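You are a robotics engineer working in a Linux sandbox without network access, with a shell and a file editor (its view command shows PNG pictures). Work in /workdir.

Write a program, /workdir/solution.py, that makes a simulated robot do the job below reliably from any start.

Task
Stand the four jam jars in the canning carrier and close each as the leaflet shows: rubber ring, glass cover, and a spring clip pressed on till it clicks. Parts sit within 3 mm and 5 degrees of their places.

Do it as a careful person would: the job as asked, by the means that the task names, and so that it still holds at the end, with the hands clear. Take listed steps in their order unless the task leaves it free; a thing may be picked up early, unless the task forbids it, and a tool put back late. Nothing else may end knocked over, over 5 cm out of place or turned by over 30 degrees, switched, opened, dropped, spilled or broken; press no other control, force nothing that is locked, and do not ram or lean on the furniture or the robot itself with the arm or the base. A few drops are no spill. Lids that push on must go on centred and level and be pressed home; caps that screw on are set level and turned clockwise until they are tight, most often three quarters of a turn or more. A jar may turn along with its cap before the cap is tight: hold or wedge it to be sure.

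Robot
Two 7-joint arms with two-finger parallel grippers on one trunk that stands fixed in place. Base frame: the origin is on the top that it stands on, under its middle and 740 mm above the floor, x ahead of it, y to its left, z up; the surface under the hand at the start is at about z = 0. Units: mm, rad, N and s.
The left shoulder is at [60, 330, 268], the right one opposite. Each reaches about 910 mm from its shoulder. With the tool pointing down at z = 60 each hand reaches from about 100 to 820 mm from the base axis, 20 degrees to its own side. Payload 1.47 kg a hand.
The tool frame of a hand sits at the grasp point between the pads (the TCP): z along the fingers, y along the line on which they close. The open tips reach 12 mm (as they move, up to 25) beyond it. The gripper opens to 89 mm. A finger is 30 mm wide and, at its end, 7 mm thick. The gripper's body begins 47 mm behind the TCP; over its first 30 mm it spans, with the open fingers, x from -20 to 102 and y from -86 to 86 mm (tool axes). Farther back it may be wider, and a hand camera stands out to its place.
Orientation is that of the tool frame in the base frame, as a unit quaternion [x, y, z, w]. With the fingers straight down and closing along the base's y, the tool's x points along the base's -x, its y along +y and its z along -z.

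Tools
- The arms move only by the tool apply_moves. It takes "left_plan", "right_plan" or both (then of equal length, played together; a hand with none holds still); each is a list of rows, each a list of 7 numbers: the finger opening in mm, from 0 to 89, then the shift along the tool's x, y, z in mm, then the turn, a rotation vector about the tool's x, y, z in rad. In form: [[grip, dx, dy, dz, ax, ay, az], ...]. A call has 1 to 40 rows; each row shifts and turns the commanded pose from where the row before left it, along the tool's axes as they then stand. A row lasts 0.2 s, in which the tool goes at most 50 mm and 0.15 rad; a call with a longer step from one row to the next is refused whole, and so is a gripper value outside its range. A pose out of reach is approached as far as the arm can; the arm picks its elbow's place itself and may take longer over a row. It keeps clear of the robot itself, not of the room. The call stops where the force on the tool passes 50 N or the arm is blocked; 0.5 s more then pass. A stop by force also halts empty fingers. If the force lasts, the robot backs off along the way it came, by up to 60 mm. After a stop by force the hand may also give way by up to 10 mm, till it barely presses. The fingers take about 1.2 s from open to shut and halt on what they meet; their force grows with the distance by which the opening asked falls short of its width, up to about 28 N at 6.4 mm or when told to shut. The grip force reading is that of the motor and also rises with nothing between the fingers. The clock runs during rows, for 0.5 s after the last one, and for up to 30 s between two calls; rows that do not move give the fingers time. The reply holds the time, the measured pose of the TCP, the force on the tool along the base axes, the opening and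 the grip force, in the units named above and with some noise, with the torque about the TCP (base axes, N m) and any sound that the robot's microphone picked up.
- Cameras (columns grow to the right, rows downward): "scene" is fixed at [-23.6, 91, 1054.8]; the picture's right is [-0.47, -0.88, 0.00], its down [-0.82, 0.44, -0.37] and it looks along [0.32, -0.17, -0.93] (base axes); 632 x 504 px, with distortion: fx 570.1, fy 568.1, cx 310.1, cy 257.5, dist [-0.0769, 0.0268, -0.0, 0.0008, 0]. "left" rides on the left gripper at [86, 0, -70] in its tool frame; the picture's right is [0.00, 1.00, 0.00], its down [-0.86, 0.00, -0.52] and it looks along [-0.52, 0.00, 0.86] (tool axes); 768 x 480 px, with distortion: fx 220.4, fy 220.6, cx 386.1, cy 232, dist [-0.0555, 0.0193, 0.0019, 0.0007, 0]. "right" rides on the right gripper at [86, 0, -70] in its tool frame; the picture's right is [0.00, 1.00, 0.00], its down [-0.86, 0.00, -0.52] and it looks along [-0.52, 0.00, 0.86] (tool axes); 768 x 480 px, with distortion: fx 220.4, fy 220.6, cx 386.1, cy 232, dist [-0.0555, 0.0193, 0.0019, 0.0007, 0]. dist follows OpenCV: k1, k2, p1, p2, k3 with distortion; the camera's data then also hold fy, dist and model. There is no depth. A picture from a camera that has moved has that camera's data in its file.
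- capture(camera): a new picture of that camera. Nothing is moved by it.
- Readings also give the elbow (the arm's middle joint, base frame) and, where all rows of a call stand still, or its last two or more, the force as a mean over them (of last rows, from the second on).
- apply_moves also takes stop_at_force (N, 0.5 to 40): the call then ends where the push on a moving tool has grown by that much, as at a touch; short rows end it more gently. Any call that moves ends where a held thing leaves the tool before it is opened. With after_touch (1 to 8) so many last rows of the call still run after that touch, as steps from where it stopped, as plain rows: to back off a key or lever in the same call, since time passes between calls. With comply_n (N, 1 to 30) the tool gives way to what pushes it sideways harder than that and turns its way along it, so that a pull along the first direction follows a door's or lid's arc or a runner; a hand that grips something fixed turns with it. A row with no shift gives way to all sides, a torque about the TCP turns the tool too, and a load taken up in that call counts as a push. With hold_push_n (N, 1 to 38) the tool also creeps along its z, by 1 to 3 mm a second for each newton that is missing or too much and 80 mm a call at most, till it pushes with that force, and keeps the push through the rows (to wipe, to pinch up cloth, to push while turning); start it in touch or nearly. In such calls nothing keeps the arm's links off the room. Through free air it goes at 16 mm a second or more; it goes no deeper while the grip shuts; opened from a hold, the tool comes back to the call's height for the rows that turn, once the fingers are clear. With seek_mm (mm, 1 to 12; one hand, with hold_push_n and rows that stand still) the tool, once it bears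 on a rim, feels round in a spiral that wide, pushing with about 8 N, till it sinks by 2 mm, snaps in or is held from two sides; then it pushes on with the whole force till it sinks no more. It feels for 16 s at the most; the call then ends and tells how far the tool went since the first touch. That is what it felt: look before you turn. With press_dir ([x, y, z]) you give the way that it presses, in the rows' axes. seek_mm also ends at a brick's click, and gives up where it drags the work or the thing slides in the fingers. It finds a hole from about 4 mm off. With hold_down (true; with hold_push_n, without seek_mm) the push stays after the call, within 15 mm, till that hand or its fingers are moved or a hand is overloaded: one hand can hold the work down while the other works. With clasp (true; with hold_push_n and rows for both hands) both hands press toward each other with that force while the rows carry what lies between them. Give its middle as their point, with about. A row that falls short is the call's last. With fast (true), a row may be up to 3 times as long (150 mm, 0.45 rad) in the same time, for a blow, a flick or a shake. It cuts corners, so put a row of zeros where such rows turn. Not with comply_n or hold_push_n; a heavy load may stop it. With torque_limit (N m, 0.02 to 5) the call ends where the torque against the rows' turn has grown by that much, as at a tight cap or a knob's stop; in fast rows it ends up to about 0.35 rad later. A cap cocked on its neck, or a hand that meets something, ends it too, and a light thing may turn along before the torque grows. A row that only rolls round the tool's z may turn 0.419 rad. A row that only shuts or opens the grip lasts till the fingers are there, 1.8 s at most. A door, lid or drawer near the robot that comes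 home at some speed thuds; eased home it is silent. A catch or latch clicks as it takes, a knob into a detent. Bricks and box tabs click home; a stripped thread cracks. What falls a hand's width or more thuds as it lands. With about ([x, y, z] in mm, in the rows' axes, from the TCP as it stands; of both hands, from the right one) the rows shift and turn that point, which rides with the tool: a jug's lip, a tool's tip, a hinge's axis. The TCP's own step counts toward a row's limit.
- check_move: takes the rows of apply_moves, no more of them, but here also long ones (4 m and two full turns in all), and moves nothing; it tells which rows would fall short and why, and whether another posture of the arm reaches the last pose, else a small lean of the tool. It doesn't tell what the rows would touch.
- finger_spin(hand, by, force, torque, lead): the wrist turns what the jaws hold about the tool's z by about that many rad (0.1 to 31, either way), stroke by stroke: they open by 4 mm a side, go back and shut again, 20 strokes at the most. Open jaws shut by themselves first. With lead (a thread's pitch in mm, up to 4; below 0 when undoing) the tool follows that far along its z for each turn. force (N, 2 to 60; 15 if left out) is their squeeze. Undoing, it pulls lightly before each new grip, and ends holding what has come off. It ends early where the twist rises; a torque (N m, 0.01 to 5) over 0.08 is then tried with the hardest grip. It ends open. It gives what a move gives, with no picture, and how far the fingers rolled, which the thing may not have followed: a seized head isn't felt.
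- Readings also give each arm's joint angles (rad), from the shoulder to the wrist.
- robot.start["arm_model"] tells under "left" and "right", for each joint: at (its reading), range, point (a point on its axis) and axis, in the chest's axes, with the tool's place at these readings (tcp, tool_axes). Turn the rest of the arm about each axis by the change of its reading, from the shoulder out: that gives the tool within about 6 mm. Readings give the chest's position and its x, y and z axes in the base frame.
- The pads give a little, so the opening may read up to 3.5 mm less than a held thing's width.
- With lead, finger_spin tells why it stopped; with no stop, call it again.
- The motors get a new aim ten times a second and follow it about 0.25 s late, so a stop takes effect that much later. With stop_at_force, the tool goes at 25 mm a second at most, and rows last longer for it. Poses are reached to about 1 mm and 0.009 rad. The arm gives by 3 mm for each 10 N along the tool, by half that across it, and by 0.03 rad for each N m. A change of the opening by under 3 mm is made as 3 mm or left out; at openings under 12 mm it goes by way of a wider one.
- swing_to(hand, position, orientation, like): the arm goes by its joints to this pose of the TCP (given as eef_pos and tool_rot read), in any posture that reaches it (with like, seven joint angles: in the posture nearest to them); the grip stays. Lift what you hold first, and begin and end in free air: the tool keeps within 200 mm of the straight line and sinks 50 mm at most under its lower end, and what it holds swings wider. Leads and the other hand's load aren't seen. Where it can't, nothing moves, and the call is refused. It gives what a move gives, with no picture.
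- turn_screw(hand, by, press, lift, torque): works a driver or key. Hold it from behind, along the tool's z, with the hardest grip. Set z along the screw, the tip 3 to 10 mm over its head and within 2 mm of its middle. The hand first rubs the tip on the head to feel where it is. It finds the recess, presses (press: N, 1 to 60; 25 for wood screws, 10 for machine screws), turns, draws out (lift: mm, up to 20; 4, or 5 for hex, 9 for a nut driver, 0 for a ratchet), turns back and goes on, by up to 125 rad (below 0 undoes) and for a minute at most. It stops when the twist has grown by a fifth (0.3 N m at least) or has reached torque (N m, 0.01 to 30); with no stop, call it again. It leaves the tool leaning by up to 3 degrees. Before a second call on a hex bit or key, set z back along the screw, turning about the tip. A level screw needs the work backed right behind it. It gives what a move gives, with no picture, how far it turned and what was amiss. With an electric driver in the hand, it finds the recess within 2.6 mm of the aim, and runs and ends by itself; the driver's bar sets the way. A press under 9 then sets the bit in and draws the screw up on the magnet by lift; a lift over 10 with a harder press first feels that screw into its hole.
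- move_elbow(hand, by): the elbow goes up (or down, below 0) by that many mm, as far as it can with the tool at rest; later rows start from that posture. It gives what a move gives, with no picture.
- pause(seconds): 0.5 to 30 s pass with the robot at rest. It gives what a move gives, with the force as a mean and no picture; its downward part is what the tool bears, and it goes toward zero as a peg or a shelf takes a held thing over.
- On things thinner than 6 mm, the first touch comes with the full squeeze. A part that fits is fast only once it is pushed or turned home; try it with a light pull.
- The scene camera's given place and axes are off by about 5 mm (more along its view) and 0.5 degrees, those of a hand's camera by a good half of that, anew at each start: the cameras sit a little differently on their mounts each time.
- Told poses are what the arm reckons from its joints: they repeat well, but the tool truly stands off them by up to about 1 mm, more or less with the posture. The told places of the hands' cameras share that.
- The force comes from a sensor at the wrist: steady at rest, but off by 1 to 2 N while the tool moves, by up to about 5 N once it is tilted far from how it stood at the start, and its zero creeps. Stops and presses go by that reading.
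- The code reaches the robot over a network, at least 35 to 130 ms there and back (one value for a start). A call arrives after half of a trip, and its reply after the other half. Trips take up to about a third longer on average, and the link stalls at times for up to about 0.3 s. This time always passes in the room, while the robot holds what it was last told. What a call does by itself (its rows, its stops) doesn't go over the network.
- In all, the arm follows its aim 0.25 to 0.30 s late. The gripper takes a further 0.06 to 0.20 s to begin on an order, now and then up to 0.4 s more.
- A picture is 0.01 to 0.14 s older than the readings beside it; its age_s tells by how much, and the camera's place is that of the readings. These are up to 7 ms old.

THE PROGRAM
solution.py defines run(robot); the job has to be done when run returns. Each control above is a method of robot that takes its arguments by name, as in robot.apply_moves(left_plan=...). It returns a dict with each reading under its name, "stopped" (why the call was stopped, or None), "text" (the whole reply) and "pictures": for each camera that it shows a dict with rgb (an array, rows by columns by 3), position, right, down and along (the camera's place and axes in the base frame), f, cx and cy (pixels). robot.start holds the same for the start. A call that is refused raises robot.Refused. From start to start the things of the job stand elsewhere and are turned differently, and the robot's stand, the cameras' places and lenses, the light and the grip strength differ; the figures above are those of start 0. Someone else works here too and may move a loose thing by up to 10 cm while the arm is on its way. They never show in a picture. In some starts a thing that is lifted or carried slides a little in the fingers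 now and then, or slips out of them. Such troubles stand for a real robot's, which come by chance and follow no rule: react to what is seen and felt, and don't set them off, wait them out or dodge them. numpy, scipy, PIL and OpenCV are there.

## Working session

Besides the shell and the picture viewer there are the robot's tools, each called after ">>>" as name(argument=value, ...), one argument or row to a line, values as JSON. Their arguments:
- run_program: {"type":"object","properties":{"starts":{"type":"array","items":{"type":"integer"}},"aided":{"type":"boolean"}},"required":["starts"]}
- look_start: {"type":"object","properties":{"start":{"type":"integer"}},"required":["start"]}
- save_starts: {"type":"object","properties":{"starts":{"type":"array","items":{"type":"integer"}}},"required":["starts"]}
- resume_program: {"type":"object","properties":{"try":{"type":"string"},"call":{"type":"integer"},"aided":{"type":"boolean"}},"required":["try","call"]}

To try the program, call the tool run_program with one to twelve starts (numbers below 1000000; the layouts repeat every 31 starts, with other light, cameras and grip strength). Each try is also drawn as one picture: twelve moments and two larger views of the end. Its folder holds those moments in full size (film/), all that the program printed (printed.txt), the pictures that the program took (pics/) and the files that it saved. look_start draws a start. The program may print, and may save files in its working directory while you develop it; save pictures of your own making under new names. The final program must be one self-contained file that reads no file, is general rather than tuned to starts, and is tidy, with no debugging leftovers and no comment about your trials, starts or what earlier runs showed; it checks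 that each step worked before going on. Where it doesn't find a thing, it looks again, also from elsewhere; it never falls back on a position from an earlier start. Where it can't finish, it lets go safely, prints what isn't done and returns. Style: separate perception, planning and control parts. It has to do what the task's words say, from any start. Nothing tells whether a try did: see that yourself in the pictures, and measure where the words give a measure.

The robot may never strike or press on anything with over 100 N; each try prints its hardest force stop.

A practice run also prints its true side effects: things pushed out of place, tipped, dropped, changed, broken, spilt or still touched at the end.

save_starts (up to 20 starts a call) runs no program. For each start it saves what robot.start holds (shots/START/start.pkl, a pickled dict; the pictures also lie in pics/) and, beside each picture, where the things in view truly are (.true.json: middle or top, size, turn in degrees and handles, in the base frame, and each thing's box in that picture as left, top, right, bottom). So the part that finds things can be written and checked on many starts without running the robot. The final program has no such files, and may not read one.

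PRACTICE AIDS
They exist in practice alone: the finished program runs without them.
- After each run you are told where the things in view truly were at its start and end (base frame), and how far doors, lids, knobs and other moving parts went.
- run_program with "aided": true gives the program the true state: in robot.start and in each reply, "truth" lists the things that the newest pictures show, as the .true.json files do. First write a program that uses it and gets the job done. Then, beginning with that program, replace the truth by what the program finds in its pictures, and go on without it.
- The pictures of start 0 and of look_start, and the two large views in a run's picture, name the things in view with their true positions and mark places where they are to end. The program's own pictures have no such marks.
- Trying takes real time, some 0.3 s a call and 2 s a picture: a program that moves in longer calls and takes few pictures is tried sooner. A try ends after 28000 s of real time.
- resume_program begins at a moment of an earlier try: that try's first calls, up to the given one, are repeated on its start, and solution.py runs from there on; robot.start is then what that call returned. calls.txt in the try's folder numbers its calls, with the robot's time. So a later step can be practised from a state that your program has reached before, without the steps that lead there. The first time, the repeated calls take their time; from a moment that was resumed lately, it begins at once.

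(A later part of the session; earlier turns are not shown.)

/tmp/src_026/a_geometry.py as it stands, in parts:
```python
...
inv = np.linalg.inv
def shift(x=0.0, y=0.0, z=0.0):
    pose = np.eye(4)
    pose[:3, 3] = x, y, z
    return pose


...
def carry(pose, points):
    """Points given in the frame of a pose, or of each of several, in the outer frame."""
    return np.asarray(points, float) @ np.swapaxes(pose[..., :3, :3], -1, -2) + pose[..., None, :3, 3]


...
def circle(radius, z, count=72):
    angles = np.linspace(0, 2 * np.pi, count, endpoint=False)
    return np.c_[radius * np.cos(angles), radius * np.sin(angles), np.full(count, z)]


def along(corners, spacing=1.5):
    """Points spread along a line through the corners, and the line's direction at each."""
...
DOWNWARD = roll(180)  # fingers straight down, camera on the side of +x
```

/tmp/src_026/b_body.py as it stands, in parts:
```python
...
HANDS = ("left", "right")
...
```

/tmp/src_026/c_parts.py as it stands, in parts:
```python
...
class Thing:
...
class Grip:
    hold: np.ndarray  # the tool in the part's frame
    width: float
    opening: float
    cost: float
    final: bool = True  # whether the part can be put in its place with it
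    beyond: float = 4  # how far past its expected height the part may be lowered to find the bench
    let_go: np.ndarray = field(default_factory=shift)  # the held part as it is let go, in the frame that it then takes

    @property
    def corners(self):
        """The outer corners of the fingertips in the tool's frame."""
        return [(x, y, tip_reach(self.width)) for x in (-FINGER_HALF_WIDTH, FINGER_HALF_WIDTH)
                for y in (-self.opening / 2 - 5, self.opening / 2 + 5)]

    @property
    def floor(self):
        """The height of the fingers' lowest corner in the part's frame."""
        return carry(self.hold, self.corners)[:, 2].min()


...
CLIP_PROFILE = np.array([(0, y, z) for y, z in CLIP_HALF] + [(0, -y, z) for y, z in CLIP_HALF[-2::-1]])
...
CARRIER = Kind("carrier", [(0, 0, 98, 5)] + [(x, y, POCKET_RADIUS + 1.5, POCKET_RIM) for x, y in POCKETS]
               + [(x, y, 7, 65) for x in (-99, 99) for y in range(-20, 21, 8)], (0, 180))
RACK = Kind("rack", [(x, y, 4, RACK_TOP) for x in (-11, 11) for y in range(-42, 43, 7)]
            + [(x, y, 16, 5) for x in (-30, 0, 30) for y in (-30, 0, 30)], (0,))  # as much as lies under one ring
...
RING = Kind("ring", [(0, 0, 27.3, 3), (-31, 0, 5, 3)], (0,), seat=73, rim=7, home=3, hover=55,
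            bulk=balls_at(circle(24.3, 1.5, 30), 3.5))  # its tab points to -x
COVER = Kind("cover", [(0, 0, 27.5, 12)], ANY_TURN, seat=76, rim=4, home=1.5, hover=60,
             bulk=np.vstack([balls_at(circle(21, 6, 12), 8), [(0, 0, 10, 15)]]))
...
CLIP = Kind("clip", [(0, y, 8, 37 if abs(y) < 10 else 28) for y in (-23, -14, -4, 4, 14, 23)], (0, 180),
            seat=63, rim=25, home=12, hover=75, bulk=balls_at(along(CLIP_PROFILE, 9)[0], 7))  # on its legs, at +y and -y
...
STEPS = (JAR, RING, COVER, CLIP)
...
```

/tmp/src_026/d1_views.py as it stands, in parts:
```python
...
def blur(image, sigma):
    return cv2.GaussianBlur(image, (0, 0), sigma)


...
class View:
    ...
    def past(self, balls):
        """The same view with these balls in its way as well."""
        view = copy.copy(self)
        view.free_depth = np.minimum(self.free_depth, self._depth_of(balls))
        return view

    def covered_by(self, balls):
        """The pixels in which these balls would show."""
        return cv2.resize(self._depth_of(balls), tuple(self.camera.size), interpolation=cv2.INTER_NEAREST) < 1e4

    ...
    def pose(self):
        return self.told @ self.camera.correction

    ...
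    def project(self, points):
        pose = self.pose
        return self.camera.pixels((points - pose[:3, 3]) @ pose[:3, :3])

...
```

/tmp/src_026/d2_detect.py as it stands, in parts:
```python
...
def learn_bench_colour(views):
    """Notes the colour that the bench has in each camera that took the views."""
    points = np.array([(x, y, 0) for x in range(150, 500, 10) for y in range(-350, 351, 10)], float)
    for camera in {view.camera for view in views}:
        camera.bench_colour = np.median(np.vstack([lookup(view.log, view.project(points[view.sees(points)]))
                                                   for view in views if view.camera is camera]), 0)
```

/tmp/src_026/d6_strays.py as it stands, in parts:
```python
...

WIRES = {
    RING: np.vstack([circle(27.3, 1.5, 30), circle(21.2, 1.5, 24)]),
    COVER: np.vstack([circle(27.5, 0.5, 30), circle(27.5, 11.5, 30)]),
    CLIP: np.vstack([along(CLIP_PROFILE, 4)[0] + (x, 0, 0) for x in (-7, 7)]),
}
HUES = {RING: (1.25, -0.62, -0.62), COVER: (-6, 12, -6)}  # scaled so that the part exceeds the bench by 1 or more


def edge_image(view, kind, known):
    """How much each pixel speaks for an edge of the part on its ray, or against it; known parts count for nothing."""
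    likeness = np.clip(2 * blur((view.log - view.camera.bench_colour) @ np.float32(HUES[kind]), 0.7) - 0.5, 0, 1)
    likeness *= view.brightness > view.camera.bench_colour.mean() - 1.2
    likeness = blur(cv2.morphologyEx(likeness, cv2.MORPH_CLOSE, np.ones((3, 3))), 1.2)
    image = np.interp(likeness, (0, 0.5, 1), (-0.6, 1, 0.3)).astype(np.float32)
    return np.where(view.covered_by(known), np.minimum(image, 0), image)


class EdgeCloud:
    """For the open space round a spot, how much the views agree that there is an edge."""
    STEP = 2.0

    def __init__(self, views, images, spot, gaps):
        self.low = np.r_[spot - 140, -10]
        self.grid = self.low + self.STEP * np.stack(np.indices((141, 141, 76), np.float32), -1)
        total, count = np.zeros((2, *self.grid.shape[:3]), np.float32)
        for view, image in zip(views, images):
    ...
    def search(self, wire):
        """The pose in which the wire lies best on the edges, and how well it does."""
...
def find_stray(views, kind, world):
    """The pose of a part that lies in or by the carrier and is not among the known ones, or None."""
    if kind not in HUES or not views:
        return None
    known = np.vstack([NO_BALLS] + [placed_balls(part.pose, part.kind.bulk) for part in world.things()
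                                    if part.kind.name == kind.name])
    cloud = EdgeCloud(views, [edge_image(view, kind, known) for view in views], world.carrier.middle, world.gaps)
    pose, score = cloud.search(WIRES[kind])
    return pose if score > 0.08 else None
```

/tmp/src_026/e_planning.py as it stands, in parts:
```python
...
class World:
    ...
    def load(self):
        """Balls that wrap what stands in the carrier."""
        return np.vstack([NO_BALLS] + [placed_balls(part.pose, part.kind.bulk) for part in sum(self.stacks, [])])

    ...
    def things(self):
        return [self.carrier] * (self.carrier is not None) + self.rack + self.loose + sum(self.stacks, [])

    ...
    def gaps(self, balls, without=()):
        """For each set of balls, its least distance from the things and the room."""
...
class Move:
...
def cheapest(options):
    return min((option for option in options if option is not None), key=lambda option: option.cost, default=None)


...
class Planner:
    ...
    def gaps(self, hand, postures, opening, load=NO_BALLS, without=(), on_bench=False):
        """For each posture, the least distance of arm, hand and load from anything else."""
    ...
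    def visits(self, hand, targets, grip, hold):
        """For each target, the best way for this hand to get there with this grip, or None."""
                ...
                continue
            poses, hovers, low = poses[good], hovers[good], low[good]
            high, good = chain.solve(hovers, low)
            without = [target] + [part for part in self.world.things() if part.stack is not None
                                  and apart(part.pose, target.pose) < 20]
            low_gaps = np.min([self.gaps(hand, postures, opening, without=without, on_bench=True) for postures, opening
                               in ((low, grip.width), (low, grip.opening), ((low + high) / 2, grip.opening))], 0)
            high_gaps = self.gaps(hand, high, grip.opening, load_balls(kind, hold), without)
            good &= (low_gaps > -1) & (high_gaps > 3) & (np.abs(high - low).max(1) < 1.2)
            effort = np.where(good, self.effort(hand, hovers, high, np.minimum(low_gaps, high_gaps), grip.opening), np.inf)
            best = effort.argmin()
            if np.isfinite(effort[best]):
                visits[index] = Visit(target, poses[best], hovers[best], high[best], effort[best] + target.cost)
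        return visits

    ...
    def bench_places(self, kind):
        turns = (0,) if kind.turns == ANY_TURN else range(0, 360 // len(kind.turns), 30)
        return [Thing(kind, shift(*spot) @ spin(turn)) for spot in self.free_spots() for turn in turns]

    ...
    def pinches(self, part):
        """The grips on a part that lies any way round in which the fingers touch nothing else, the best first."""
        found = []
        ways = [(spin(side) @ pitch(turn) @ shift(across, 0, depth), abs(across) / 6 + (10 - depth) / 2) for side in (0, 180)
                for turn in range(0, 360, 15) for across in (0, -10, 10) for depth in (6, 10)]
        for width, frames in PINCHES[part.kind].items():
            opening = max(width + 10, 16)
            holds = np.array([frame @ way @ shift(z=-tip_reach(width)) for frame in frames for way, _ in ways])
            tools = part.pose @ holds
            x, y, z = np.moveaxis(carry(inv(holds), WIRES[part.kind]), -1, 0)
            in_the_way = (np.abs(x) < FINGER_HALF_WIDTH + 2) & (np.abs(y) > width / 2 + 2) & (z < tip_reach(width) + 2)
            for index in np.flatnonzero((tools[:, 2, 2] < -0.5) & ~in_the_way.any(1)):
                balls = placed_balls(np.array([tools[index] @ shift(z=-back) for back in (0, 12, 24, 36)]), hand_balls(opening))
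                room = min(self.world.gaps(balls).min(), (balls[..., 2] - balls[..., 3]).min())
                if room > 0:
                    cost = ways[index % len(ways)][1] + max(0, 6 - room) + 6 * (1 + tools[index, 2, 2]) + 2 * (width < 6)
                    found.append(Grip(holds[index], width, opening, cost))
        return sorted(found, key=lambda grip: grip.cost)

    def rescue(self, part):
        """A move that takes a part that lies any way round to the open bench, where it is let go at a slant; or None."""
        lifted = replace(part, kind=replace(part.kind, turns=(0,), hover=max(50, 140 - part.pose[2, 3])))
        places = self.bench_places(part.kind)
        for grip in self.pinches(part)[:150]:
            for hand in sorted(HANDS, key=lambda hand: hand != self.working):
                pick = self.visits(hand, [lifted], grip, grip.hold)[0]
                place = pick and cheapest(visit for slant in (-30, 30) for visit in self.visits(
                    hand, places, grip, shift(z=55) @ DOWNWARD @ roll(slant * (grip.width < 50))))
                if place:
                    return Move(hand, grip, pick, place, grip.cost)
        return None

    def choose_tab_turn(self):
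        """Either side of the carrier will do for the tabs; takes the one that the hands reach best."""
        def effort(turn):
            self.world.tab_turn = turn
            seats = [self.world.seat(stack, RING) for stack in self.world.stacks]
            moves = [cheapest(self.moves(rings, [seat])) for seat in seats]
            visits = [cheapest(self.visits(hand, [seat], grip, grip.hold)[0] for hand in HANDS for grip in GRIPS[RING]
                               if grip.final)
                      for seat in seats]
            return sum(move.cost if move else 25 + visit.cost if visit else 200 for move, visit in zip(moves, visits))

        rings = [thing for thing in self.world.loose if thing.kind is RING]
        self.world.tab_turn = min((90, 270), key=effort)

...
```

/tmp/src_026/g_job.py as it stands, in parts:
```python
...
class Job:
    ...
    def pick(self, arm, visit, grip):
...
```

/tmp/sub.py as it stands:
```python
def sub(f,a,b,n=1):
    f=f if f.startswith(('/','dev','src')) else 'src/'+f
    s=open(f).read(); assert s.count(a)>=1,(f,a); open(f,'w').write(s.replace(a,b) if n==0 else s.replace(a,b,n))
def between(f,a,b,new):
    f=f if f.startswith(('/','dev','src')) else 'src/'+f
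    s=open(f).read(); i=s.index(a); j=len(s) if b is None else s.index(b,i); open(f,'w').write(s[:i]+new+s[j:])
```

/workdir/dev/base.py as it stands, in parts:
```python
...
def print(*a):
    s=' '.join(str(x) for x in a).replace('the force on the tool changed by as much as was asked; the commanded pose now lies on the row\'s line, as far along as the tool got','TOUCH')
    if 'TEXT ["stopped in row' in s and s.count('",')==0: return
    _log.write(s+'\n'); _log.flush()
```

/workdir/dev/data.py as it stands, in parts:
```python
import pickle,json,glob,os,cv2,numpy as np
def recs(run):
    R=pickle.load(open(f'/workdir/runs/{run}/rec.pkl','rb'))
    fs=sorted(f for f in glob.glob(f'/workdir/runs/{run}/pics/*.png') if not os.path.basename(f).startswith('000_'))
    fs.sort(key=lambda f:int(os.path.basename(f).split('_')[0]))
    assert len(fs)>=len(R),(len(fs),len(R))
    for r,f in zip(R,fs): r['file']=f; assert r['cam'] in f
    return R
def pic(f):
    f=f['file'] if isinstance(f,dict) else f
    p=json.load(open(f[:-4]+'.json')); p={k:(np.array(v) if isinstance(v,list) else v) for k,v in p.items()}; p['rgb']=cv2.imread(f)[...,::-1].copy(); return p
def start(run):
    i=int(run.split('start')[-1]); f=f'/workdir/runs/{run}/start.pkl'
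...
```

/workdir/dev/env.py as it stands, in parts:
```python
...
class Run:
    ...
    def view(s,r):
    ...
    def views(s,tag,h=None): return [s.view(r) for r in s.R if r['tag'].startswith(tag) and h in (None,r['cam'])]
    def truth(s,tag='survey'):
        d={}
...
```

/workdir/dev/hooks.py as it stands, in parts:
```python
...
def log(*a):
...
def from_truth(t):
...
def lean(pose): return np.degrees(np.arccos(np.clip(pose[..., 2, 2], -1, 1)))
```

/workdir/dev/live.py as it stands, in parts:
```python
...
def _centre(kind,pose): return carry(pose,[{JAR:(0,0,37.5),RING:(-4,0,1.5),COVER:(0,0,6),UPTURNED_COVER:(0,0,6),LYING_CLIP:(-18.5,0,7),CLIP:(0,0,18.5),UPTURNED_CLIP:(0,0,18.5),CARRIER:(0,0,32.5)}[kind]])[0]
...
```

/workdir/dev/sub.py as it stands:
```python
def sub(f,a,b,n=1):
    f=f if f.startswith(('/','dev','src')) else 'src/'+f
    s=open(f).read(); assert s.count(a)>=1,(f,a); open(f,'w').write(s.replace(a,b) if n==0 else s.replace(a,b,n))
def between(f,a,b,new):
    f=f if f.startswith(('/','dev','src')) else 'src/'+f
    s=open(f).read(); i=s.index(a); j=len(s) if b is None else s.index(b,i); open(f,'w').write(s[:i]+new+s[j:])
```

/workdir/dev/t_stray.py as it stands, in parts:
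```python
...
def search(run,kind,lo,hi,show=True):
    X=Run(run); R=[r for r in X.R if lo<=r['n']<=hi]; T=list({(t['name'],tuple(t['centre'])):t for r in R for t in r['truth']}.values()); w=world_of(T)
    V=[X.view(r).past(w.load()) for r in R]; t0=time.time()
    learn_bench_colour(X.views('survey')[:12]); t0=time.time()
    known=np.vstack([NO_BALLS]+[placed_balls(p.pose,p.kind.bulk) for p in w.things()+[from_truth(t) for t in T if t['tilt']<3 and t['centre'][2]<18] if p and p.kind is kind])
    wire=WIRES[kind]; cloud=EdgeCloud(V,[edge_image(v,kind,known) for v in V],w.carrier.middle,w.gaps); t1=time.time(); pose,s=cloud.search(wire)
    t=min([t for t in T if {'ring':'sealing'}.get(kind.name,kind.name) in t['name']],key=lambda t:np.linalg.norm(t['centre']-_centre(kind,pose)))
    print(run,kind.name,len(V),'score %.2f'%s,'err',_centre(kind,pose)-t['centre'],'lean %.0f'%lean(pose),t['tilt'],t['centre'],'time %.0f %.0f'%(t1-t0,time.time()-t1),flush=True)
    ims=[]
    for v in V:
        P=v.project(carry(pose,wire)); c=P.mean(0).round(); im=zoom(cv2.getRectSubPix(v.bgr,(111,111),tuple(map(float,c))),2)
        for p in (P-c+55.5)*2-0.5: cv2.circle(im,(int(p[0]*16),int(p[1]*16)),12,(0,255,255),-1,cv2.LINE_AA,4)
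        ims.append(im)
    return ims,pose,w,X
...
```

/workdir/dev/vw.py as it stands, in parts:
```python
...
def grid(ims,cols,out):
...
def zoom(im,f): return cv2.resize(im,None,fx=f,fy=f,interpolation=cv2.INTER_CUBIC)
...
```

```bash
cd /workdir && cat > dev/slips2.py <<'EOF'
import re,glob,sys,numpy as np,pickle
n=0
for f in sorted(sum((glob.glob('/workdir/runs/%s/log.txt'%p) for p in sys.argv[1:]),[])):
    L=open(f).read().split('\n'); n+=1
    try: R=pickle.load(open(f[:-7]+'rec.pkl','rb'))
    except Exception: continue
    for i,l in enumerate(L):
        if 'slipped out of' in l and l.startswith('TROUBLE'):
            j=i
            while j and not L[j].startswith('MOVE'): j-=1
            rows=[m for m in (re.match(r'(\d+) (\w+) \w \[(.*?)\] F \[.*?\] w (\S+) (\S+) t (\S+)',x) for x in L[j:i]) if m]
            g=[m for m in rows if float(m[5])>12]
            if not g: continue
            p=lambda m:np.array(m[3].split(','),float); e=rows[-1]; name=l.split()[2]; c=int(e[1])
            key={'ring':'seal'}.get(name,name)
            S=lambda rs:{(tuple(t['centre']),t['tilt']) for r in rs for t in r['truth'] or [] if key in t['name']}
            before=S([r for r in R if r['n']<c]); after=S([r for r in R if c<r['n']<c+60])
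            new=[a for a in after if all(np.linalg.norm(np.subtract(a[0],b[0]))>4 for b in before)]
            C=[t for r in R if r['n']>c for t in r['truth'] or [] if 'carrier' in t['name']][:1]
            d=lambda q:round(np.hypot(q[0]-C[0]['centre'][0],q[1]-C[0]['centre'][1])) if C else -1
            print(f[14:26],name,e[2],'dt %.1f'%(float(e[6])-float(g[0][6])),'pick',d(p(g[0])),'stop',d(p(e)),int(p(e)[2]),'land',[(d(a[0]),int(a[0][2]),a[1]) for a in new][:2])
print(n)
EOF
python3 dev/slips2.py '017*' '02*'
```

```text
017_start2/l cover apply dt 6.5 pick 504 stop 59 160 land [(164, 10, 172)]
017_start32/ cover apply dt 1.5 pick 221 stop 220 87 land [(59, 99, 0), (222, 66, 0)]
017_start38/ ring apply dt 1.4 pick 220 stop 220 93 land [(222, 72, 0), (56, 129, 0)]
020_start37/ ring swing dt 4.6 pick 280 stop 263 110 land [(266, 2, 0)]
022_start31/ cover apply dt 1.4 pick 301 stop 301 76 land [(62, 101, 0), (61, 142, 0)]
022_start31/ clip swing dt 3.6 pick 451 stop 395 127 land [(422, 7, 90), (422, 72, 90)]
022_start38/ jar apply dt 1.5 pick 414 stop 414 126 land [(61, 147, 0), (415, 142, 0)]
022_start38/ clip swing dt 3.6 pick 377 stop 239 151 land [(487, 72, 90), (435, 95, 0)]
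022_start38/ clip swing dt 3.4 pick 434 stop 344 141 land [(395, 19, 0)]
022_start38/ clip apply dt 1.5 pick 186 stop 186 88 land [(229, 72, 90), (377, 72, 90)]
022_start42/ cover apply dt 1.7 pick 179 stop 178 85 land [(62, 99, 0), (60, 141, 0)]
022_start47/ clip swing dt 3.4 pick 364 stop 238 98 land [(310, 19, 180)]
022_start47/ clip swing dt 3.7 pick 353 stop 259 149 land [(343, 93, 1), (334, 7, 90)]
023_start69/ clip apply dt 1.5 pick 336 stop 335 88 land [(199, 73, 90), (293, 76, 90)]
023_start74/ clip swing dt 2.6 pick 301 stop 301 90 land [(224, 92, 1), (316, 7, 90)]
023_start74/ clip apply dt 22.9 pick 332 stop 61 126 land [(60, 83, 0)]
023_start85/ clip swing dt 3.5 pick 369 stop 419 107 land [(422, 92, 1), (431, 7, 90)]
023_start85/ clip swing dt 2.6 pick 248 stop 248 87 land [(304, 7, 90), (431, 71, 90)]
024_start115 clip apply dt 1.6 pick 332 stop 332 90 land [(318, 7, 90)]
024_start123 ring swing dt 3.3 pick 267 stop 187 84 land [(60, 135, 10), (209, 62, 10)]
024_start123 clip apply dt 8.5 pick 210 stop 215 30 land []
024_start94/ clip apply dt 1.5 pick 378 stop 378 90 land [(399, 72, 90), (399, 7, 90)]
025_start107 clip swing dt 3.8 pick 410 stop 336 144 land []
025_start107 clip apply dt 1.6 pick 372 stop 372 120 land []
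025_start110 cover swing dt 6.0 pick 396 stop 60 164 land [(48, 32, 101)]
025_start117 clip apply dt 23.0 pick 201 stop 62 126 land [(62, 83, 0)]
025_start117 clip apply dt 1.5 pick 508 stop 508 87 land []
026_start118 cover swing dt 3.2 pick 256 stop 77 152 land []
026_start118 clip apply dt 1.5 pick 441 stop 441 89 land [(407, 7, 90)]
026_start118 clip swing dt 4.1 pick 475 stop 314 96 land [(141, 19, 180)]
53
```

```bash
cd /workdir && cat > dev/strays.py <<'EOF'
"strays: load the rescue views of a run"
exec(open('/workdir/dev/env.py').read())
def load(run,n):
    X=Run(run); S=pickle.load(open(f'/workdir/runs/{run}/stray{n}.pkl','rb')); w=X.w; w.room=None
    w.carrier=Thing(CARRIER,S['carrier']); K={k.name:k for k in STEPS}
    for st,s in zip(w.stacks,S['stacks']): st+=[Thing(K[k],p,stack=st) for k,p in s]
    w.loose=[Thing(globals()[k],p) for k,p,st in S['loose'] if not st]
    R=X.R[n-S['nv']:n]; learn_bench_colour(X.views('survey')[:12]); V=[X.view(r) for r in R]
    T=list({(t['name'],tuple(t['centre'])):t for r in R for t in r['truth']}.values())
    w.rack=[Thing(RACK,from_truth(t).pose@shift(z=-15)) for t in {(t['name'],tuple(t['centre'])):t for r in X.R[:12] for t in r['truth']}.values() if 'sealing' in t['name']]
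    w.on_bench+=[t.middle for t in w.things()]+[t.middle for t in X.truth()]
    key={'ring':'seal'}.get(S['kind'],S['kind'])
    lost=[t for t in T if key in t['name'] and np.linalg.norm(t['centre'][:2]-w.carrier.middle)<150 and not(t['tilt']<3 and t['centre'][2]>70)]
    return X,w,K[S['kind']],V,lost
CASES=[('026_start118',189),('026_start120',207),('026_start121',282),('026_start129',173),('026_start130',199)]
if sys.argv[0].endswith('strays.py'):
    ims=[]
    for run,n in CASES[int(sys.argv[1]):int(sys.argv[2])]:
        X,w,kind,V,lost=load(run,n); print(run,[(t['centre'],t['yaw'],t['tilt']) for t in lost])
        for v in V[::2]:
            c=v.project(np.array([t['centre'] for t in lost],float)).mean(0).round() if lost else v.project(w.carrier.pose[None,:3,3])[0].round()
            im=zoom(cv2.getRectSubPix(v.bgr,(161,141),tuple(map(float,c))),2); ims.append((255*(im/255.)**0.7).astype(np.uint8))
    grid(ims,4,'a.png')
EOF
python3 dev/strays.py 0 3
```

```text
026_start118 []
026_start120 [([184.0, -13.0, 25.0], -99.0, 30)]
026_start121 [([375.0, 44.0, 24.0], 0.0, 180), ([309.0, 41.0, 24.0], 177.0, 180)]
```

View /workdir/view/a.png

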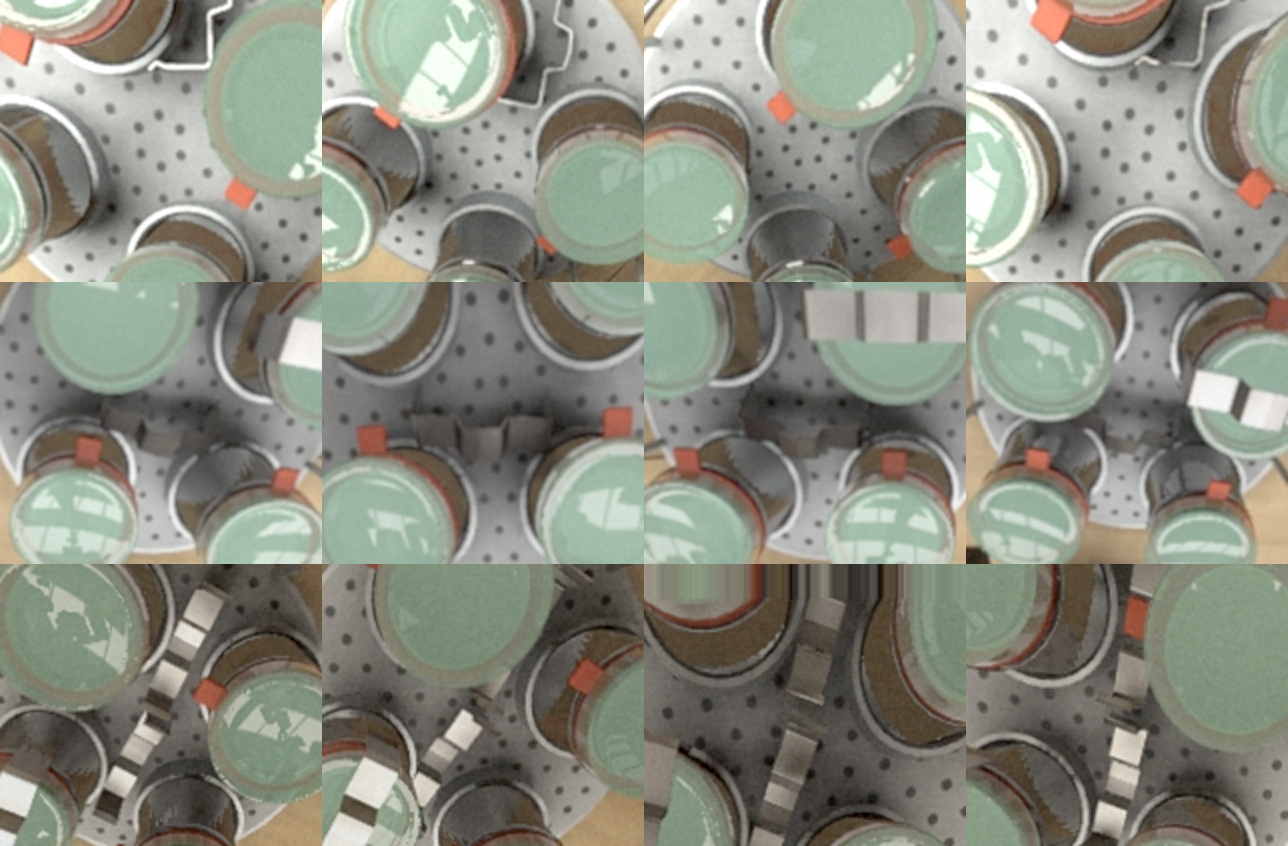

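```bash
cd /workdir && cat > dev/t_sclip.py <<'EOF'
exec(open('/workdir/dev/strays.py').read().replace("if sys.argv[0].endswith('strays.py')","if 0"))
def clip_edges(view):
    plain=cv2.morphologyEx(blur(view.brightness,0.7),cv2.MORPH_CLOSE,cv2.getStructuringElement(cv2.MORPH_ELLIPSE,(7,7)))
    g=np.hypot(*np.gradient(plain)); g=blur(g/(g+0.04),1.0)
    return 2.5*(g-blur(g,6))
WIRES[CLIP]=np.vstack([WIRES[CLIP]]+[CLIP_PROFILE[[0,3,4,5,7,8,9,12]]+(x,0,0) for x in(-3,3)])
ims=[]
for run,n in [('026_start118',189),('026_start118',246),('026_start120',207),('026_start121',173),('026_start121',282),('026_start128',146)]:
    X,w,kind,V,lost=load(run,n); V=[v.past(w.load()) for v in V]; t0=time.time()
    E=[clip_edges(v) for v in V]
    cloud=EdgeCloud(V,E,w.carrier.middle,w.gaps); pose,s=cloud.search(WIRES[CLIP])
    print(run,n,'score %.2f'%s,_centre(CLIP,pose) if 0 else carry(pose,[(0,0,18.5)])[0],'lean %.0f'%lean(pose),[(t['centre'],t['tilt']) for t in lost],'%.0f'%(time.time()-t0),flush=True)
    for v,e in list(zip(V,E))[::3]:
        P=v.project(carry(pose,WIRES[CLIP])); c=P.mean(0).round(); im=zoom(cv2.getRectSubPix(v.bgr,(111,111),tuple(map(float,c))),2); im=(255*(im/255.)**0.7).astype(np.uint8)
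        for p in (P-c+55.5)*2-0.5: cv2.circle(im,(int(p[0]*16),int(p[1]*16)),12,(0,255,255),-1,cv2.LINE_AA,4)
        ims.append(im)
grid(ims,6,'a.png')
EOF
python3 dev/t_sclip.py
```

```text
026_start118 189 score 0.27 [259.5   24.81  13.78] lean 87 [] 14
026_start118 246 score 0.26 [259.2   25.17  17.36] lean 88 [] 14
026_start120 207 score 0.17 [128.5  -65.77  34.39] lean 89 [([184.0, -13.0, 25.0], 30)] 14
026_start121 173 score 0.25 [309.06  39.46  23.93] lean 176 [([310.0, 41.0, 24.0], 180)] 15
026_start121 282 score 0.28 [307.94  42.1   23.54] lean 178 [([375.0, 44.0, 24.0], 180), ([309.0, 41.0, 24.0], 180)] 14
026_start128 146 score 0.17 [ 232.22 -134.73   33.93] lean 87 [] 16
```

View /workdir/view/a.png

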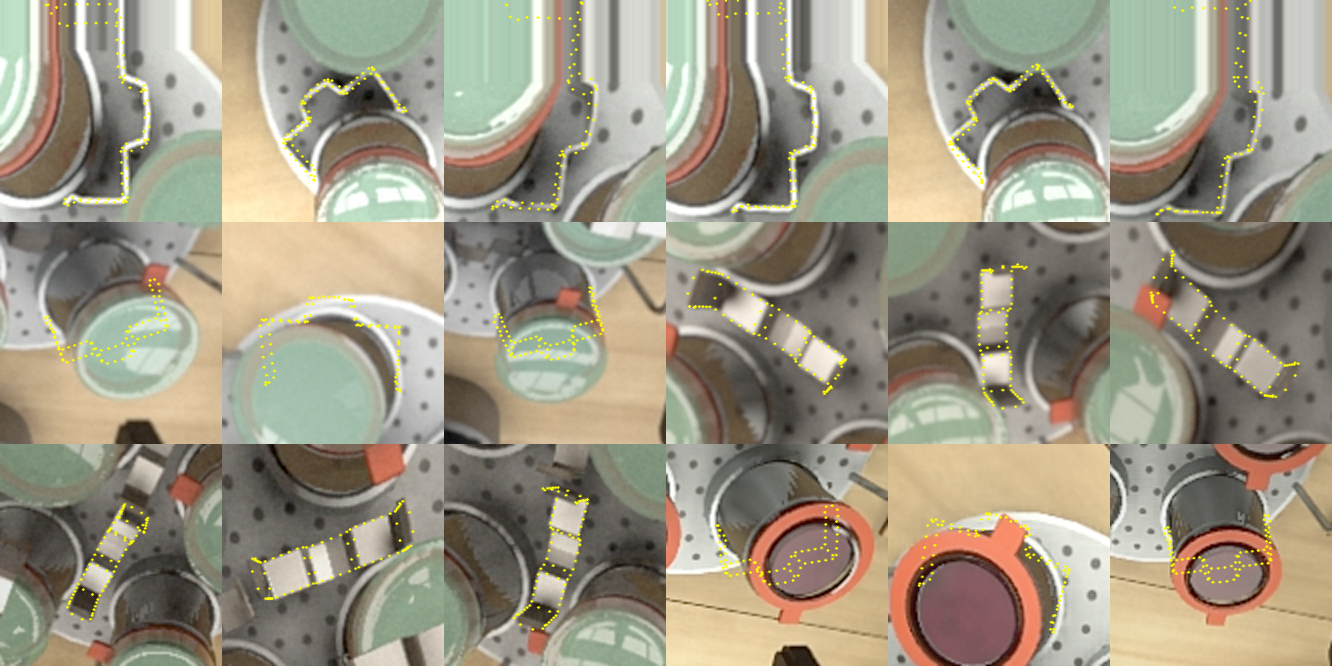

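```bash
cd /workdir && python3 dev/strays.py 3 5; grep -h -E "cloud|STRAY" runs/026_start12[489]/log.txt runs/026_start130/log.txt | paste - - | cut -c1-170 | sed -E 's/ +/ /g; s/cpu [0-9.]+//'
```

```text
026_start129 [([290.0, -41.0, 18.0], 73.0, 157), ([315.0, 0.0, 30.0], 145.0, 117)]
026_start130 [([253.0, -299.0, 31.0], 169.0, 112), ([275.0, -385.0, 12.0], -3.0, 171)]
 cloud 0.23999999463558197 [243.31, -74.11, 18.22]	STRAY cover 120 8  [243.44, -74.17, 12.22] lean 178.58 truth ([244.0, -74.0, 11.0], 180)
 cloud 0.25 [241.62, -74.37, 17.72]	STRAY cover 179 8  [241.67, -74.38, 11.72] lean 179.51 truth ([241.0, -74.0, 11.0], 180)
 cloud 0.23000000417232513 [314.75, -12.25, 32.75]	STRAY cover 222 8  [308.93, -11.38, 31.57] lean 101.38 truth ([308.0, -13.0, 32.0], 102)
 cloud 0.2199999988079071 [241.95, -74.33, 5.89]	STRAY cover 242 8  [241.77, -74.4, 11.89] lean 1.85 truth ([241.0, -74.0, 11.0], 180)
 cloud 0.23000000417232513 [241.69, -74.36, 17.86]	STRAY cover 292 8  [241.62, -74.42, 11.86] lean 179.17 truth ([241.0, -74.0, 11.0], 180)
 cloud 0.25999999046325684 [241.2, -93.6, 30.15]	STRAY cover 126 8  [238.93, -88.21, 31.5] lean 77.0 truth ([239.0, -88.0, 32.0], 104)
 cloud -0.12999999523162842 [332.82, -118.37, 36.6]	STRAY cover 146 8  none
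 cloud 0.23999999463558197 [285.7, -80.79, 17.74]	STRAY cover 209 8  [285.7, -80.87, 11.74] lean 179.24 truth ([285.0, -80.0, 11.0], 180)
 cloud 0.25 [285.72, -80.79, 17.63]	STRAY cover 245 8  [285.71, -80.82, 11.63] lean 179.7 truth ([285.0, -80.0, 11.0], 180)
 cloud -0.029999999329447746 [352.79, -25.28, 74.5]	STRAY ring 130 8  none
 cloud 0.029999999329447746 [355.52, -24.96, 74.62]	STRAY ring 173 8  none
 cloud 0.05000000074505806 [262.45, -306.09, 63.95]	STRAY ring 87 8  none
 cloud 0.03999999910593033 [263.03, -308.83, 62.63]	STRAY ring 151 8  none
 cloud 0.019999999552965164 [295.91, -236.26, 70.78]	STRAY ring 199 8  none
 cloud 0.25999999046325684 [275.68, -385.84, 15.81]	STRAY ring 247 8  [278.25, -389.21, 15.23] lean 165.39 truth ([275.0, -385.0, 12.0], 171)
 cloud 0.27000001072883606 [275.83, -385.59, 15.58]	STRAY ring 286 8  [275.56, -389.81, 14.96] lean 167.51 truth ([275.0, -385.0, 12.0], 171)
```

View /workdir/view/a.png

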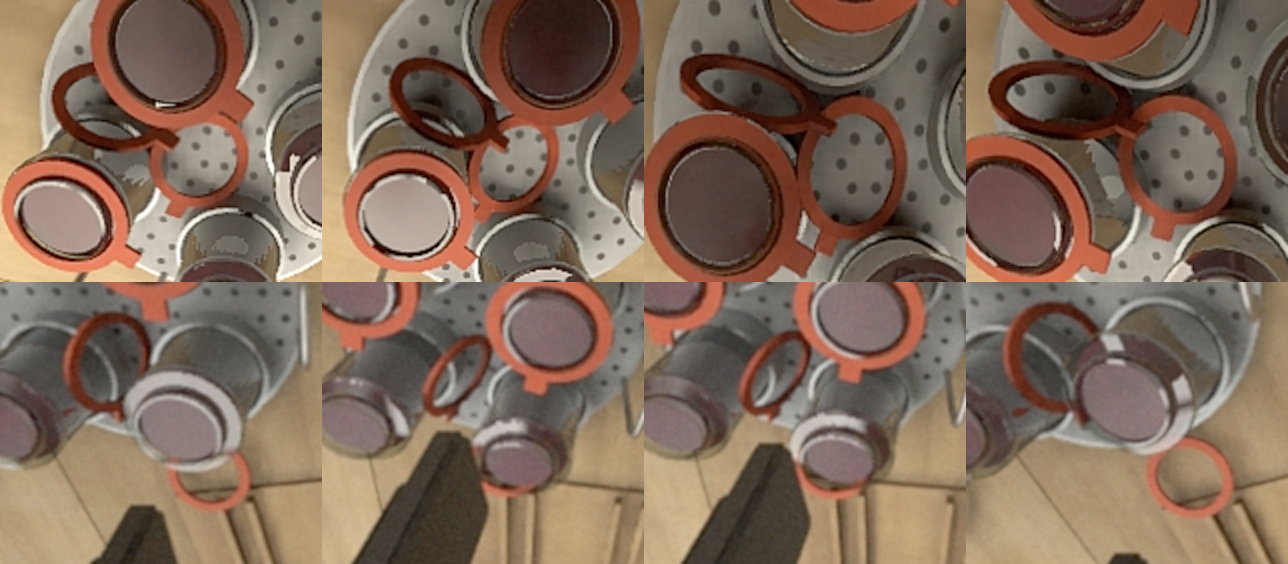

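```bash
cd /workdir && ./ov '026_start118' | sed -E 's/<[0-9]+ [0-9]+ swing_to REFUSED[^>]*> //g; s/<[0-9]+ ex [a-z_]*\[[-0-9,]*\]->nothing> //g; s/upturned_/U/g' | cut -c700-2500; grep -n -E "EXAM.*-> [A-Z]" runs/026_start118/log.txt | cut -c1-130; grep -h -E "TAB|TRUEUP|AFTER" runs/026*/log.txt | head
```

```text
205 ex clip[811,-299]->clip> <2254 short> <2280 STRAY clip 319 8 cpu 0.0 none> <2362 ex Uclip[253,-175]->Uclip> <2412 ex Uclip[832,252]->Uclip> clR15> clR55> clR <2540 a clip slipped out (dropped)> <2645 ex Uclip[254,-176]->Uclip> <2667 ex Uclip[286,-136]->Uclip> <2693 ex clip[822,-300]->clip> <2717 ex clip[813,320]->Uclip> <2784 short> <2810 STRAY clip 410 8 cpu 0.0 none> <2892 ex Uclip[253,-175]->Uclip> <2919 ex Uclip[832,251]->Uclip> <2945 ex Uclip[832,310]->Uclip> clUR> clR55> clR P23 <3144 NOMOVE [('clip', [842.0, 257.0]), ('clip', [> <3208 ex clip[822,-300]->Uclip> <3287 short> <3313 STRAY clip 488 8 cpu 0.0 none> <3394 ex Uclip[831,264]->Uclip> <3493 short> <3494 NOMOVE [('clip', [842.0, 258.0])]> <3495 no clip was found that can be brought to its> END
1624:EXAM UPTURNED_CLIP [832.0, 311.0] -> UPTURNED_CLIP [831.0, 313.0] z 0.0 lean 0.0
1718:EXAM CLIP [815.0, -299.0] -> UPTURNED_CLIP [835.0, -257.0] z 0.0 lean 0.0
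1746:EXAM CLIP [815.0, -390.0] -> UPTURNED_CLIP [844.0, -414.0] z 0.0 lean 0.0
1899:EXAM UPTURNED_CLIP [831.0, 277.0] -> UPTURNED_CLIP [842.0, 255.0] z 2.9 lean 0.0
2151:EXAM UPTURNED_CLIP [253.0, -177.0] -> UPTURNED_CLIP [253.0, -174.0] z 0.0 lean 0.0
2177:EXAM UPTURNED_CLIP [286.0, -136.0] -> UPTURNED_CLIP [252.0, -175.0] z 0.0 lean 0.0
2205:EXAM CLIP [811.0, -299.0] -> CLIP [818.0, -267.0] z 0.0 lean 0.0
2362:EXAM UPTURNED_CLIP [253.0, -175.0] -> UPTURNED_CLIP [253.0, -174.0] z 0.0 lean 0.0
2412:EXAM UPTURNED_CLIP [832.0, 252.0] -> UPTURNED_CLIP [840.0, 254.0] z 0.0 lean 0.0
2645:EXAM UPTURNED_CLIP [254.0, -176.0] -> UPTURNED_CLIP [254.0, -176.0] z 0.0 lean 0.0
2667:EXAM UPTURNED_CLIP [286.0, -136.0] -> UPTURNED_CLIP [254.0, -175.0] z 0.0 lean 0.0
2693:EXAM CLIP [822.0, -300.0] -> CLIP [819.0, -280.0] z 0.0 lean 0.0
2717:EXAM CLIP [813.0, 320.0] -> UPTURNED_CLIP [840.0, 314.0] z 0.0 lean 0.0
2892:EXAM UPTURNED_CLIP [253.0, -175.0] -> UPTURNED_CLIP [253.0, -174.0] z 0.0 lean 0.0
2919:EXAM UPTURNED_CLIP [832.0, 251.0] -> UPTURNED_CLIP [842.0, 257.0] z 0.0 lean 0.0
2945:EXAM UPTURNED_CLIP [832.0, 310.0] -> UPTURNED_CLIP [844.0, 314.0] z 0.0 lean 0.0
3208:EXAM CLIP [822.0, -300.0] -> UPTURNED_CLIP [831.0, -259.0] z 0.0 lean 0.0
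3394:EXAM UPTURNED_CLIP [831.0, 264.0] -> UPTURNED_CLIP [842.0, 258.0] z 0.0 lean 0.0
```

```bash
cd /workdir && for r in 024_start101 024_start116 025_start107 025_start111; do grep -A32 "ASKEW cover" runs/$r/log.txt | grep -E "apply.* w 5[45]" | head -1 | cut -c1-80; done; HALF=90 F=2.6 python3 dev/show.py -r 026_start122 535 538 546
```

```text
576 apply r [333.8, 90.6, 100.9] F [-0.1, 0.4, 0.9] w 54.8 27.7 t 682.0 1652   
536 apply r [125.0, 197.9, 101.8] F [-1.6, 1.5, 1.4] w 54.8 28.0 t 647.7 1460   
614 apply r [276.1, -180.5, 100.9] F [-3.1, -0.4, 1.0] w 54.8 27.8 t 779.2 1911 
472 apply l [307.0, -122.3, 101.1] F [1.7, 1.8, 0.5] w 54.8 27.4 t 564.9 1449   
```

View /workdir/view/a.png

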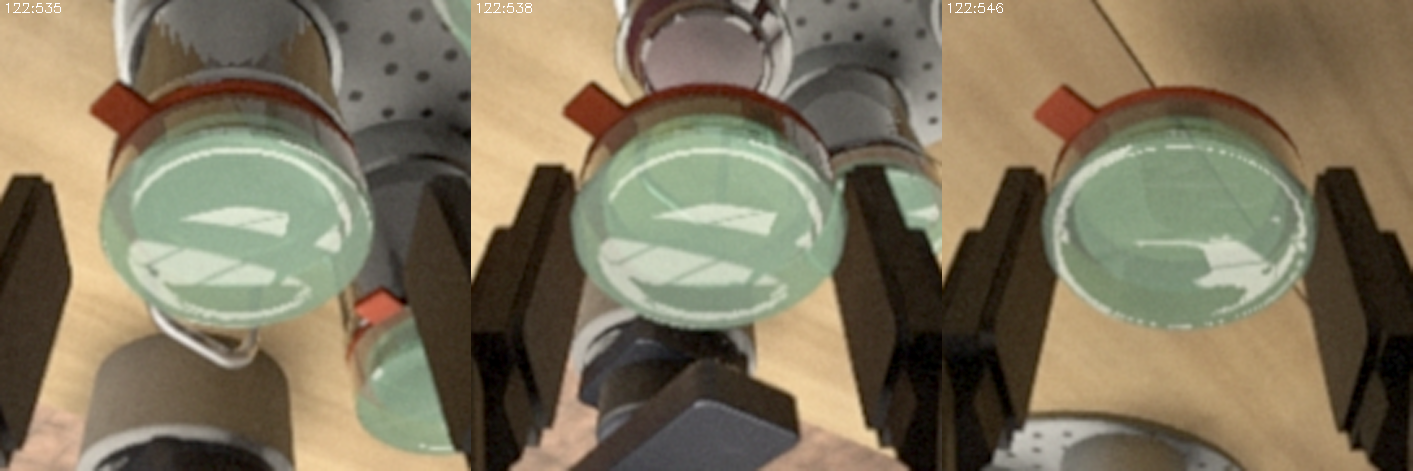

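```bash
cd /workdir && python3 - <<'EOF'
exec(open('dev/sub.py').read())
between('d6_strays.py','WIRES = {','class EdgeCloud','''WIRES = {
    RING: np.vstack([circle(27.3, 1.5, 30), circle(21.2, 1.5, 24)]),
    COVER: np.vstack([circle(27.5, 0.5, 30), circle(27.5, 11.5, 30)]),
    CLIP: np.vstack([along(CLIP_PROFILE, 4)[0] + (x, 0, 0) for x in (-7, 7)]
                    + [CLIP_PROFILE[[0, 3, 4, 5, 7, 8, 9, 12]] + (x, 0, 0) for x in (-3, 3)]),
}
HUES = {RING: (1.25, -0.62, -0.62), COVER: (-6, 12, -6)}  # scaled so that the part exceeds the bench by 1 or more


def edge_image(view, kind, known):
    """How much each pixel speaks for an edge of the part on its ray, or against it; known parts count for nothing."""
    if kind in HUES:
        likeness = np.clip(2 * blur((view.log - view.camera.bench_colour) @ np.float32(HUES[kind]), 0.7) - 0.5, 0, 1)
        likeness = blur(cv2.morphologyEx(likeness, cv2.MORPH_CLOSE, np.ones((3, 3))), 1.2)
        image = np.interp(likeness, (0, 0.5, 1), (-0.6, 1, 0.3)).astype(np.float32)
    else:
        without_holes = cv2.morphologyEx(blur(view.brightness, 0.7), cv2.MORPH_CLOSE, np.ones((6, 6)))
        slope = np.hypot(*np.gradient(without_holes))
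        edges = blur(slope / (slope + 0.03), 1)
        image = 2.5 * (edges - blur(edges, 6))
    return np.where(view.covered_by(known), np.minimum(image, 0), image)


''')
sub('d6_strays.py','np.ones((6, 6))','cv2.getStructuringElement(cv2.MORPH_ELLIPSE, (7, 7))')
sub('d6_strays.py','if kind not in HUES or not views','if not views')
sub('d6_strays.py','score > 0.08','score > 0.15')
EOF
cat > dev/t_sclip.py <<'EOF'
exec(open('/workdir/dev/strays.py').read().replace("if sys.argv[0].endswith('strays.py')","if 0"))
_s=EdgeCloud.search
def search(c,w):
    global SC; r=_s(c,w); SC=r; return r
EdgeCloud.search=search
C=[(118,189),(120,207),(121,173),(121,282),(129,130),(129,173),(130,87),(130,247),(128,126),(128,146),(124,222),(128,146,CLIP),(128,146,RING),(118,189,RING),(124,120,CLIP)]
for c in C[int(sys.argv[1])::2]:
    X,w,kind,V,lost=load('026_start%d'%c[0],c[1]); V=[v.past(w.load()) for v in V]; kind=c[2] if len(c)>2 else kind
    find_stray(V,kind,w); pose,s=SC; t0=time.time(); m=X.p.rescue(Thing(kind,pose)) if len(c)==2 and s>0.1 else None
    print(c[:2],kind.name,'s %.2f'%s,carry(pose,[(0,0,kind.top/2)])[0].round(),'lean %.0f'%lean(pose),[(t['centre'],t['tilt']) for t in lost]*(len(c)==2),m and (m.hand,m.grip.width,round(180-lean(m.pick.hover))),'%.0f'%(time.time()-t0),flush=True)
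EOF
(python3 dev/t_sclip.py 0 & python3 dev/t_sclip.py 1; wait) 2>&1 | sort
```

```text
(118, 189) clip s 0.26 [260.  25.  14.] lean 84 [] None 0
(118, 189) ring s -0.07 [ 320. -108.   51.] lean 89 [] None 0
(120, 207) clip s 0.18 [128. -66.  34.] lean 89 [([184.0, -13.0, 25.0], 30)] ('left', 61, 2) 3
(121, 173) clip s 0.24 [309.  40.  24.] lean 176 [([310.0, 41.0, 24.0], 180)] None 2
(121, 282) clip s 0.27 [308.  42.  24.] lean 178 [([375.0, 44.0, 24.0], 180), ([309.0, 41.0, 24.0], 180)] None 2
(124, 120) clip s 0.15 [241. -84.  28.] lean 104 [] None 0
(124, 222) cover s 0.23 [309. -11.  32.] lean 102 [([241.0, -74.0, 11.0], 180), ([308.0, -13.0, 32.0], 102)] ('left', 12, 14) 4
(128, 126) cover s 0.26 [239. -88.  32.] lean 77 [([239.0, -88.0, 32.0], 104)] ('left', 55, 23) 4
(128, 146) clip s 0.18 [ 232. -135.   33.] lean 89 [] None 0
(128, 146) cover s -0.13 [ 333. -118.   42.] lean 2 [] None 0
(128, 146) ring s 0.09 [ 333. -121.   78.] lean 7 [] None 0
(129, 130) ring s 0.29 [314.   3.  30.] lean 116 [([290.0, -41.0, 18.0], 156), ([315.0, 0.0, 31.0], 117)] ('left', 3, 32) 5
(129, 173) ring s 0.38 [317.   4.  31.] lean 116 [([290.0, -41.0, 18.0], 157), ([315.0, 0.0, 30.0], 117)] ('left', 3, 33) 5
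(130, 247) ring s 0.29 [ 254. -293.   31.] lean 112 [([253.0, -299.0, 31.0], 112), ([275.0, -385.0, 12.0], 171)] None 2
(130, 87) ring s 0.27 [ 254. -294.   31.] lean 69 [([253.0, -299.0, 31.0], 112)] None 2
```

```bash
cd /workdir && python3 - <<'EOF'
exec(open('dev/sub.py').read())
sub('d6_strays.py','2.5 * (edges','2 * (edges')
sub('d6_strays.py','score > 0.15','score > 0.165')
sub('c_parts.py','''    let_go: np.ndarray''','''    overlap: float = 1  # how far the balls of the hand may reach into those of other things
    let_go: np.ndarray''')
sub('e_planning.py','(low_gaps > -1)','(low_gaps > -grip.overlap)')
sub('e_planning.py','''                room = min(self.world.gaps(balls).min(), (balls[..., 2] - balls[..., 3]).min())
                if room > 0:''','''                room = min(self.world.gaps(balls, [part]).min() + 2, (balls[..., 2] - balls[..., 3]).min())
                if room > 0:''')
sub('e_planning.py','max(0, 6 - room) +','max(0, 8 - room) +')
sub('e_planning.py','Grip(holds[index], width, opening, cost))','Grip(holds[index], width, opening, cost, overlap=3))')
between('e_planning.py','    def rescue(self, part):','    def choose_tab_turn','''    def rescue(self, part):
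        """A move that takes a part that lies any way round to the open bench, to be let go at a slant; or None."""
        lifted = replace(part, kind=replace(part.kind, turns=(0,), hover=max(50, 140 - part.pose[2, 3])))
        places, flat = self.bench_places(part.kind), 0 if part.kind is CLIP else 2  # the axis that is to end upright
        slants = [shift(z=55) @ DOWNWARD @ tip(angle) for tip in (roll, pitch) for angle in (-35, 0, 35)]
        for grip in self.pinches(part)[:150]:
            slants.sort(key=lambda tool: -abs((tool @ inv(grip.hold))[2, flat]))
            for hand in sorted(HANDS, key=lambda hand: hand != self.working):
                pick = self.visits(hand, [lifted], grip, grip.hold)[0]
                for slant in slants if pick else ():
                    place = cheapest(self.visits(hand, places, grip, slant))
                    if place:
                        return Move(hand, grip, pick, place, grip.cost)
        return None

''')
EOF
cat > dev/t_pinch.py <<'EOF'
exec(open('/workdir/dev/strays.py').read().replace("if sys.argv[0].endswith('strays.py')","if 0"))
C=[(118,189),(121,173),(121,282),(129,130),(130,87),(128,126),(124,222),(124,120)]
try: P=pickle.load(open('/tmp/poses.pkl','rb'))
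except Exception: P={}
for c in C:
    X,w,kind,V,lost=load('026_start%d'%c[0],c[1])
    if c not in P: P[c]=find_stray([v.past(w.load()) for v in V],kind,w); pickle.dump(P,open('/tmp/poses.pkl','wb'))
    pose=P[c]; t0=time.time(); G=X.p.pinches(Thing(kind,pose)); m=X.p.rescue(Thing(kind,pose))
    print(c,kind.name,len(G),sorted({g.width for g in G}),m and (m.hand,m.grip.width,round(180-lean(m.pick.hover)),round(m.cost,1),'let go lean',round(lean(m.place.hover@inv(m.grip.hold)))),'%.0f'%(time.time()-t0),flush=True)
EOF
python3 dev/t_pinch.py
```

```text
(118, 189) clip 0 [] None 1
(121, 173) clip 0 [] None 5
(121, 282) clip 0 [] None 5
(129, 130) ring 31 [3] ('left', 3, 32, np.float64(9.2), 'let go lean', 55) 6
(130, 87) ring 14 [3] ('left', 3, 23, np.float64(10.0), 'let go lean', 125) 6
(128, 126) cover 18 [55] ('left', 55, 18, np.float64(4.3), 'let go lean', 40) 7
(124, 222) cover 136 [12, 55] ('left', 12, 14, np.float64(1.8), 'let go lean', 55) 7
(124, 120) cover 0 [] None 3
```

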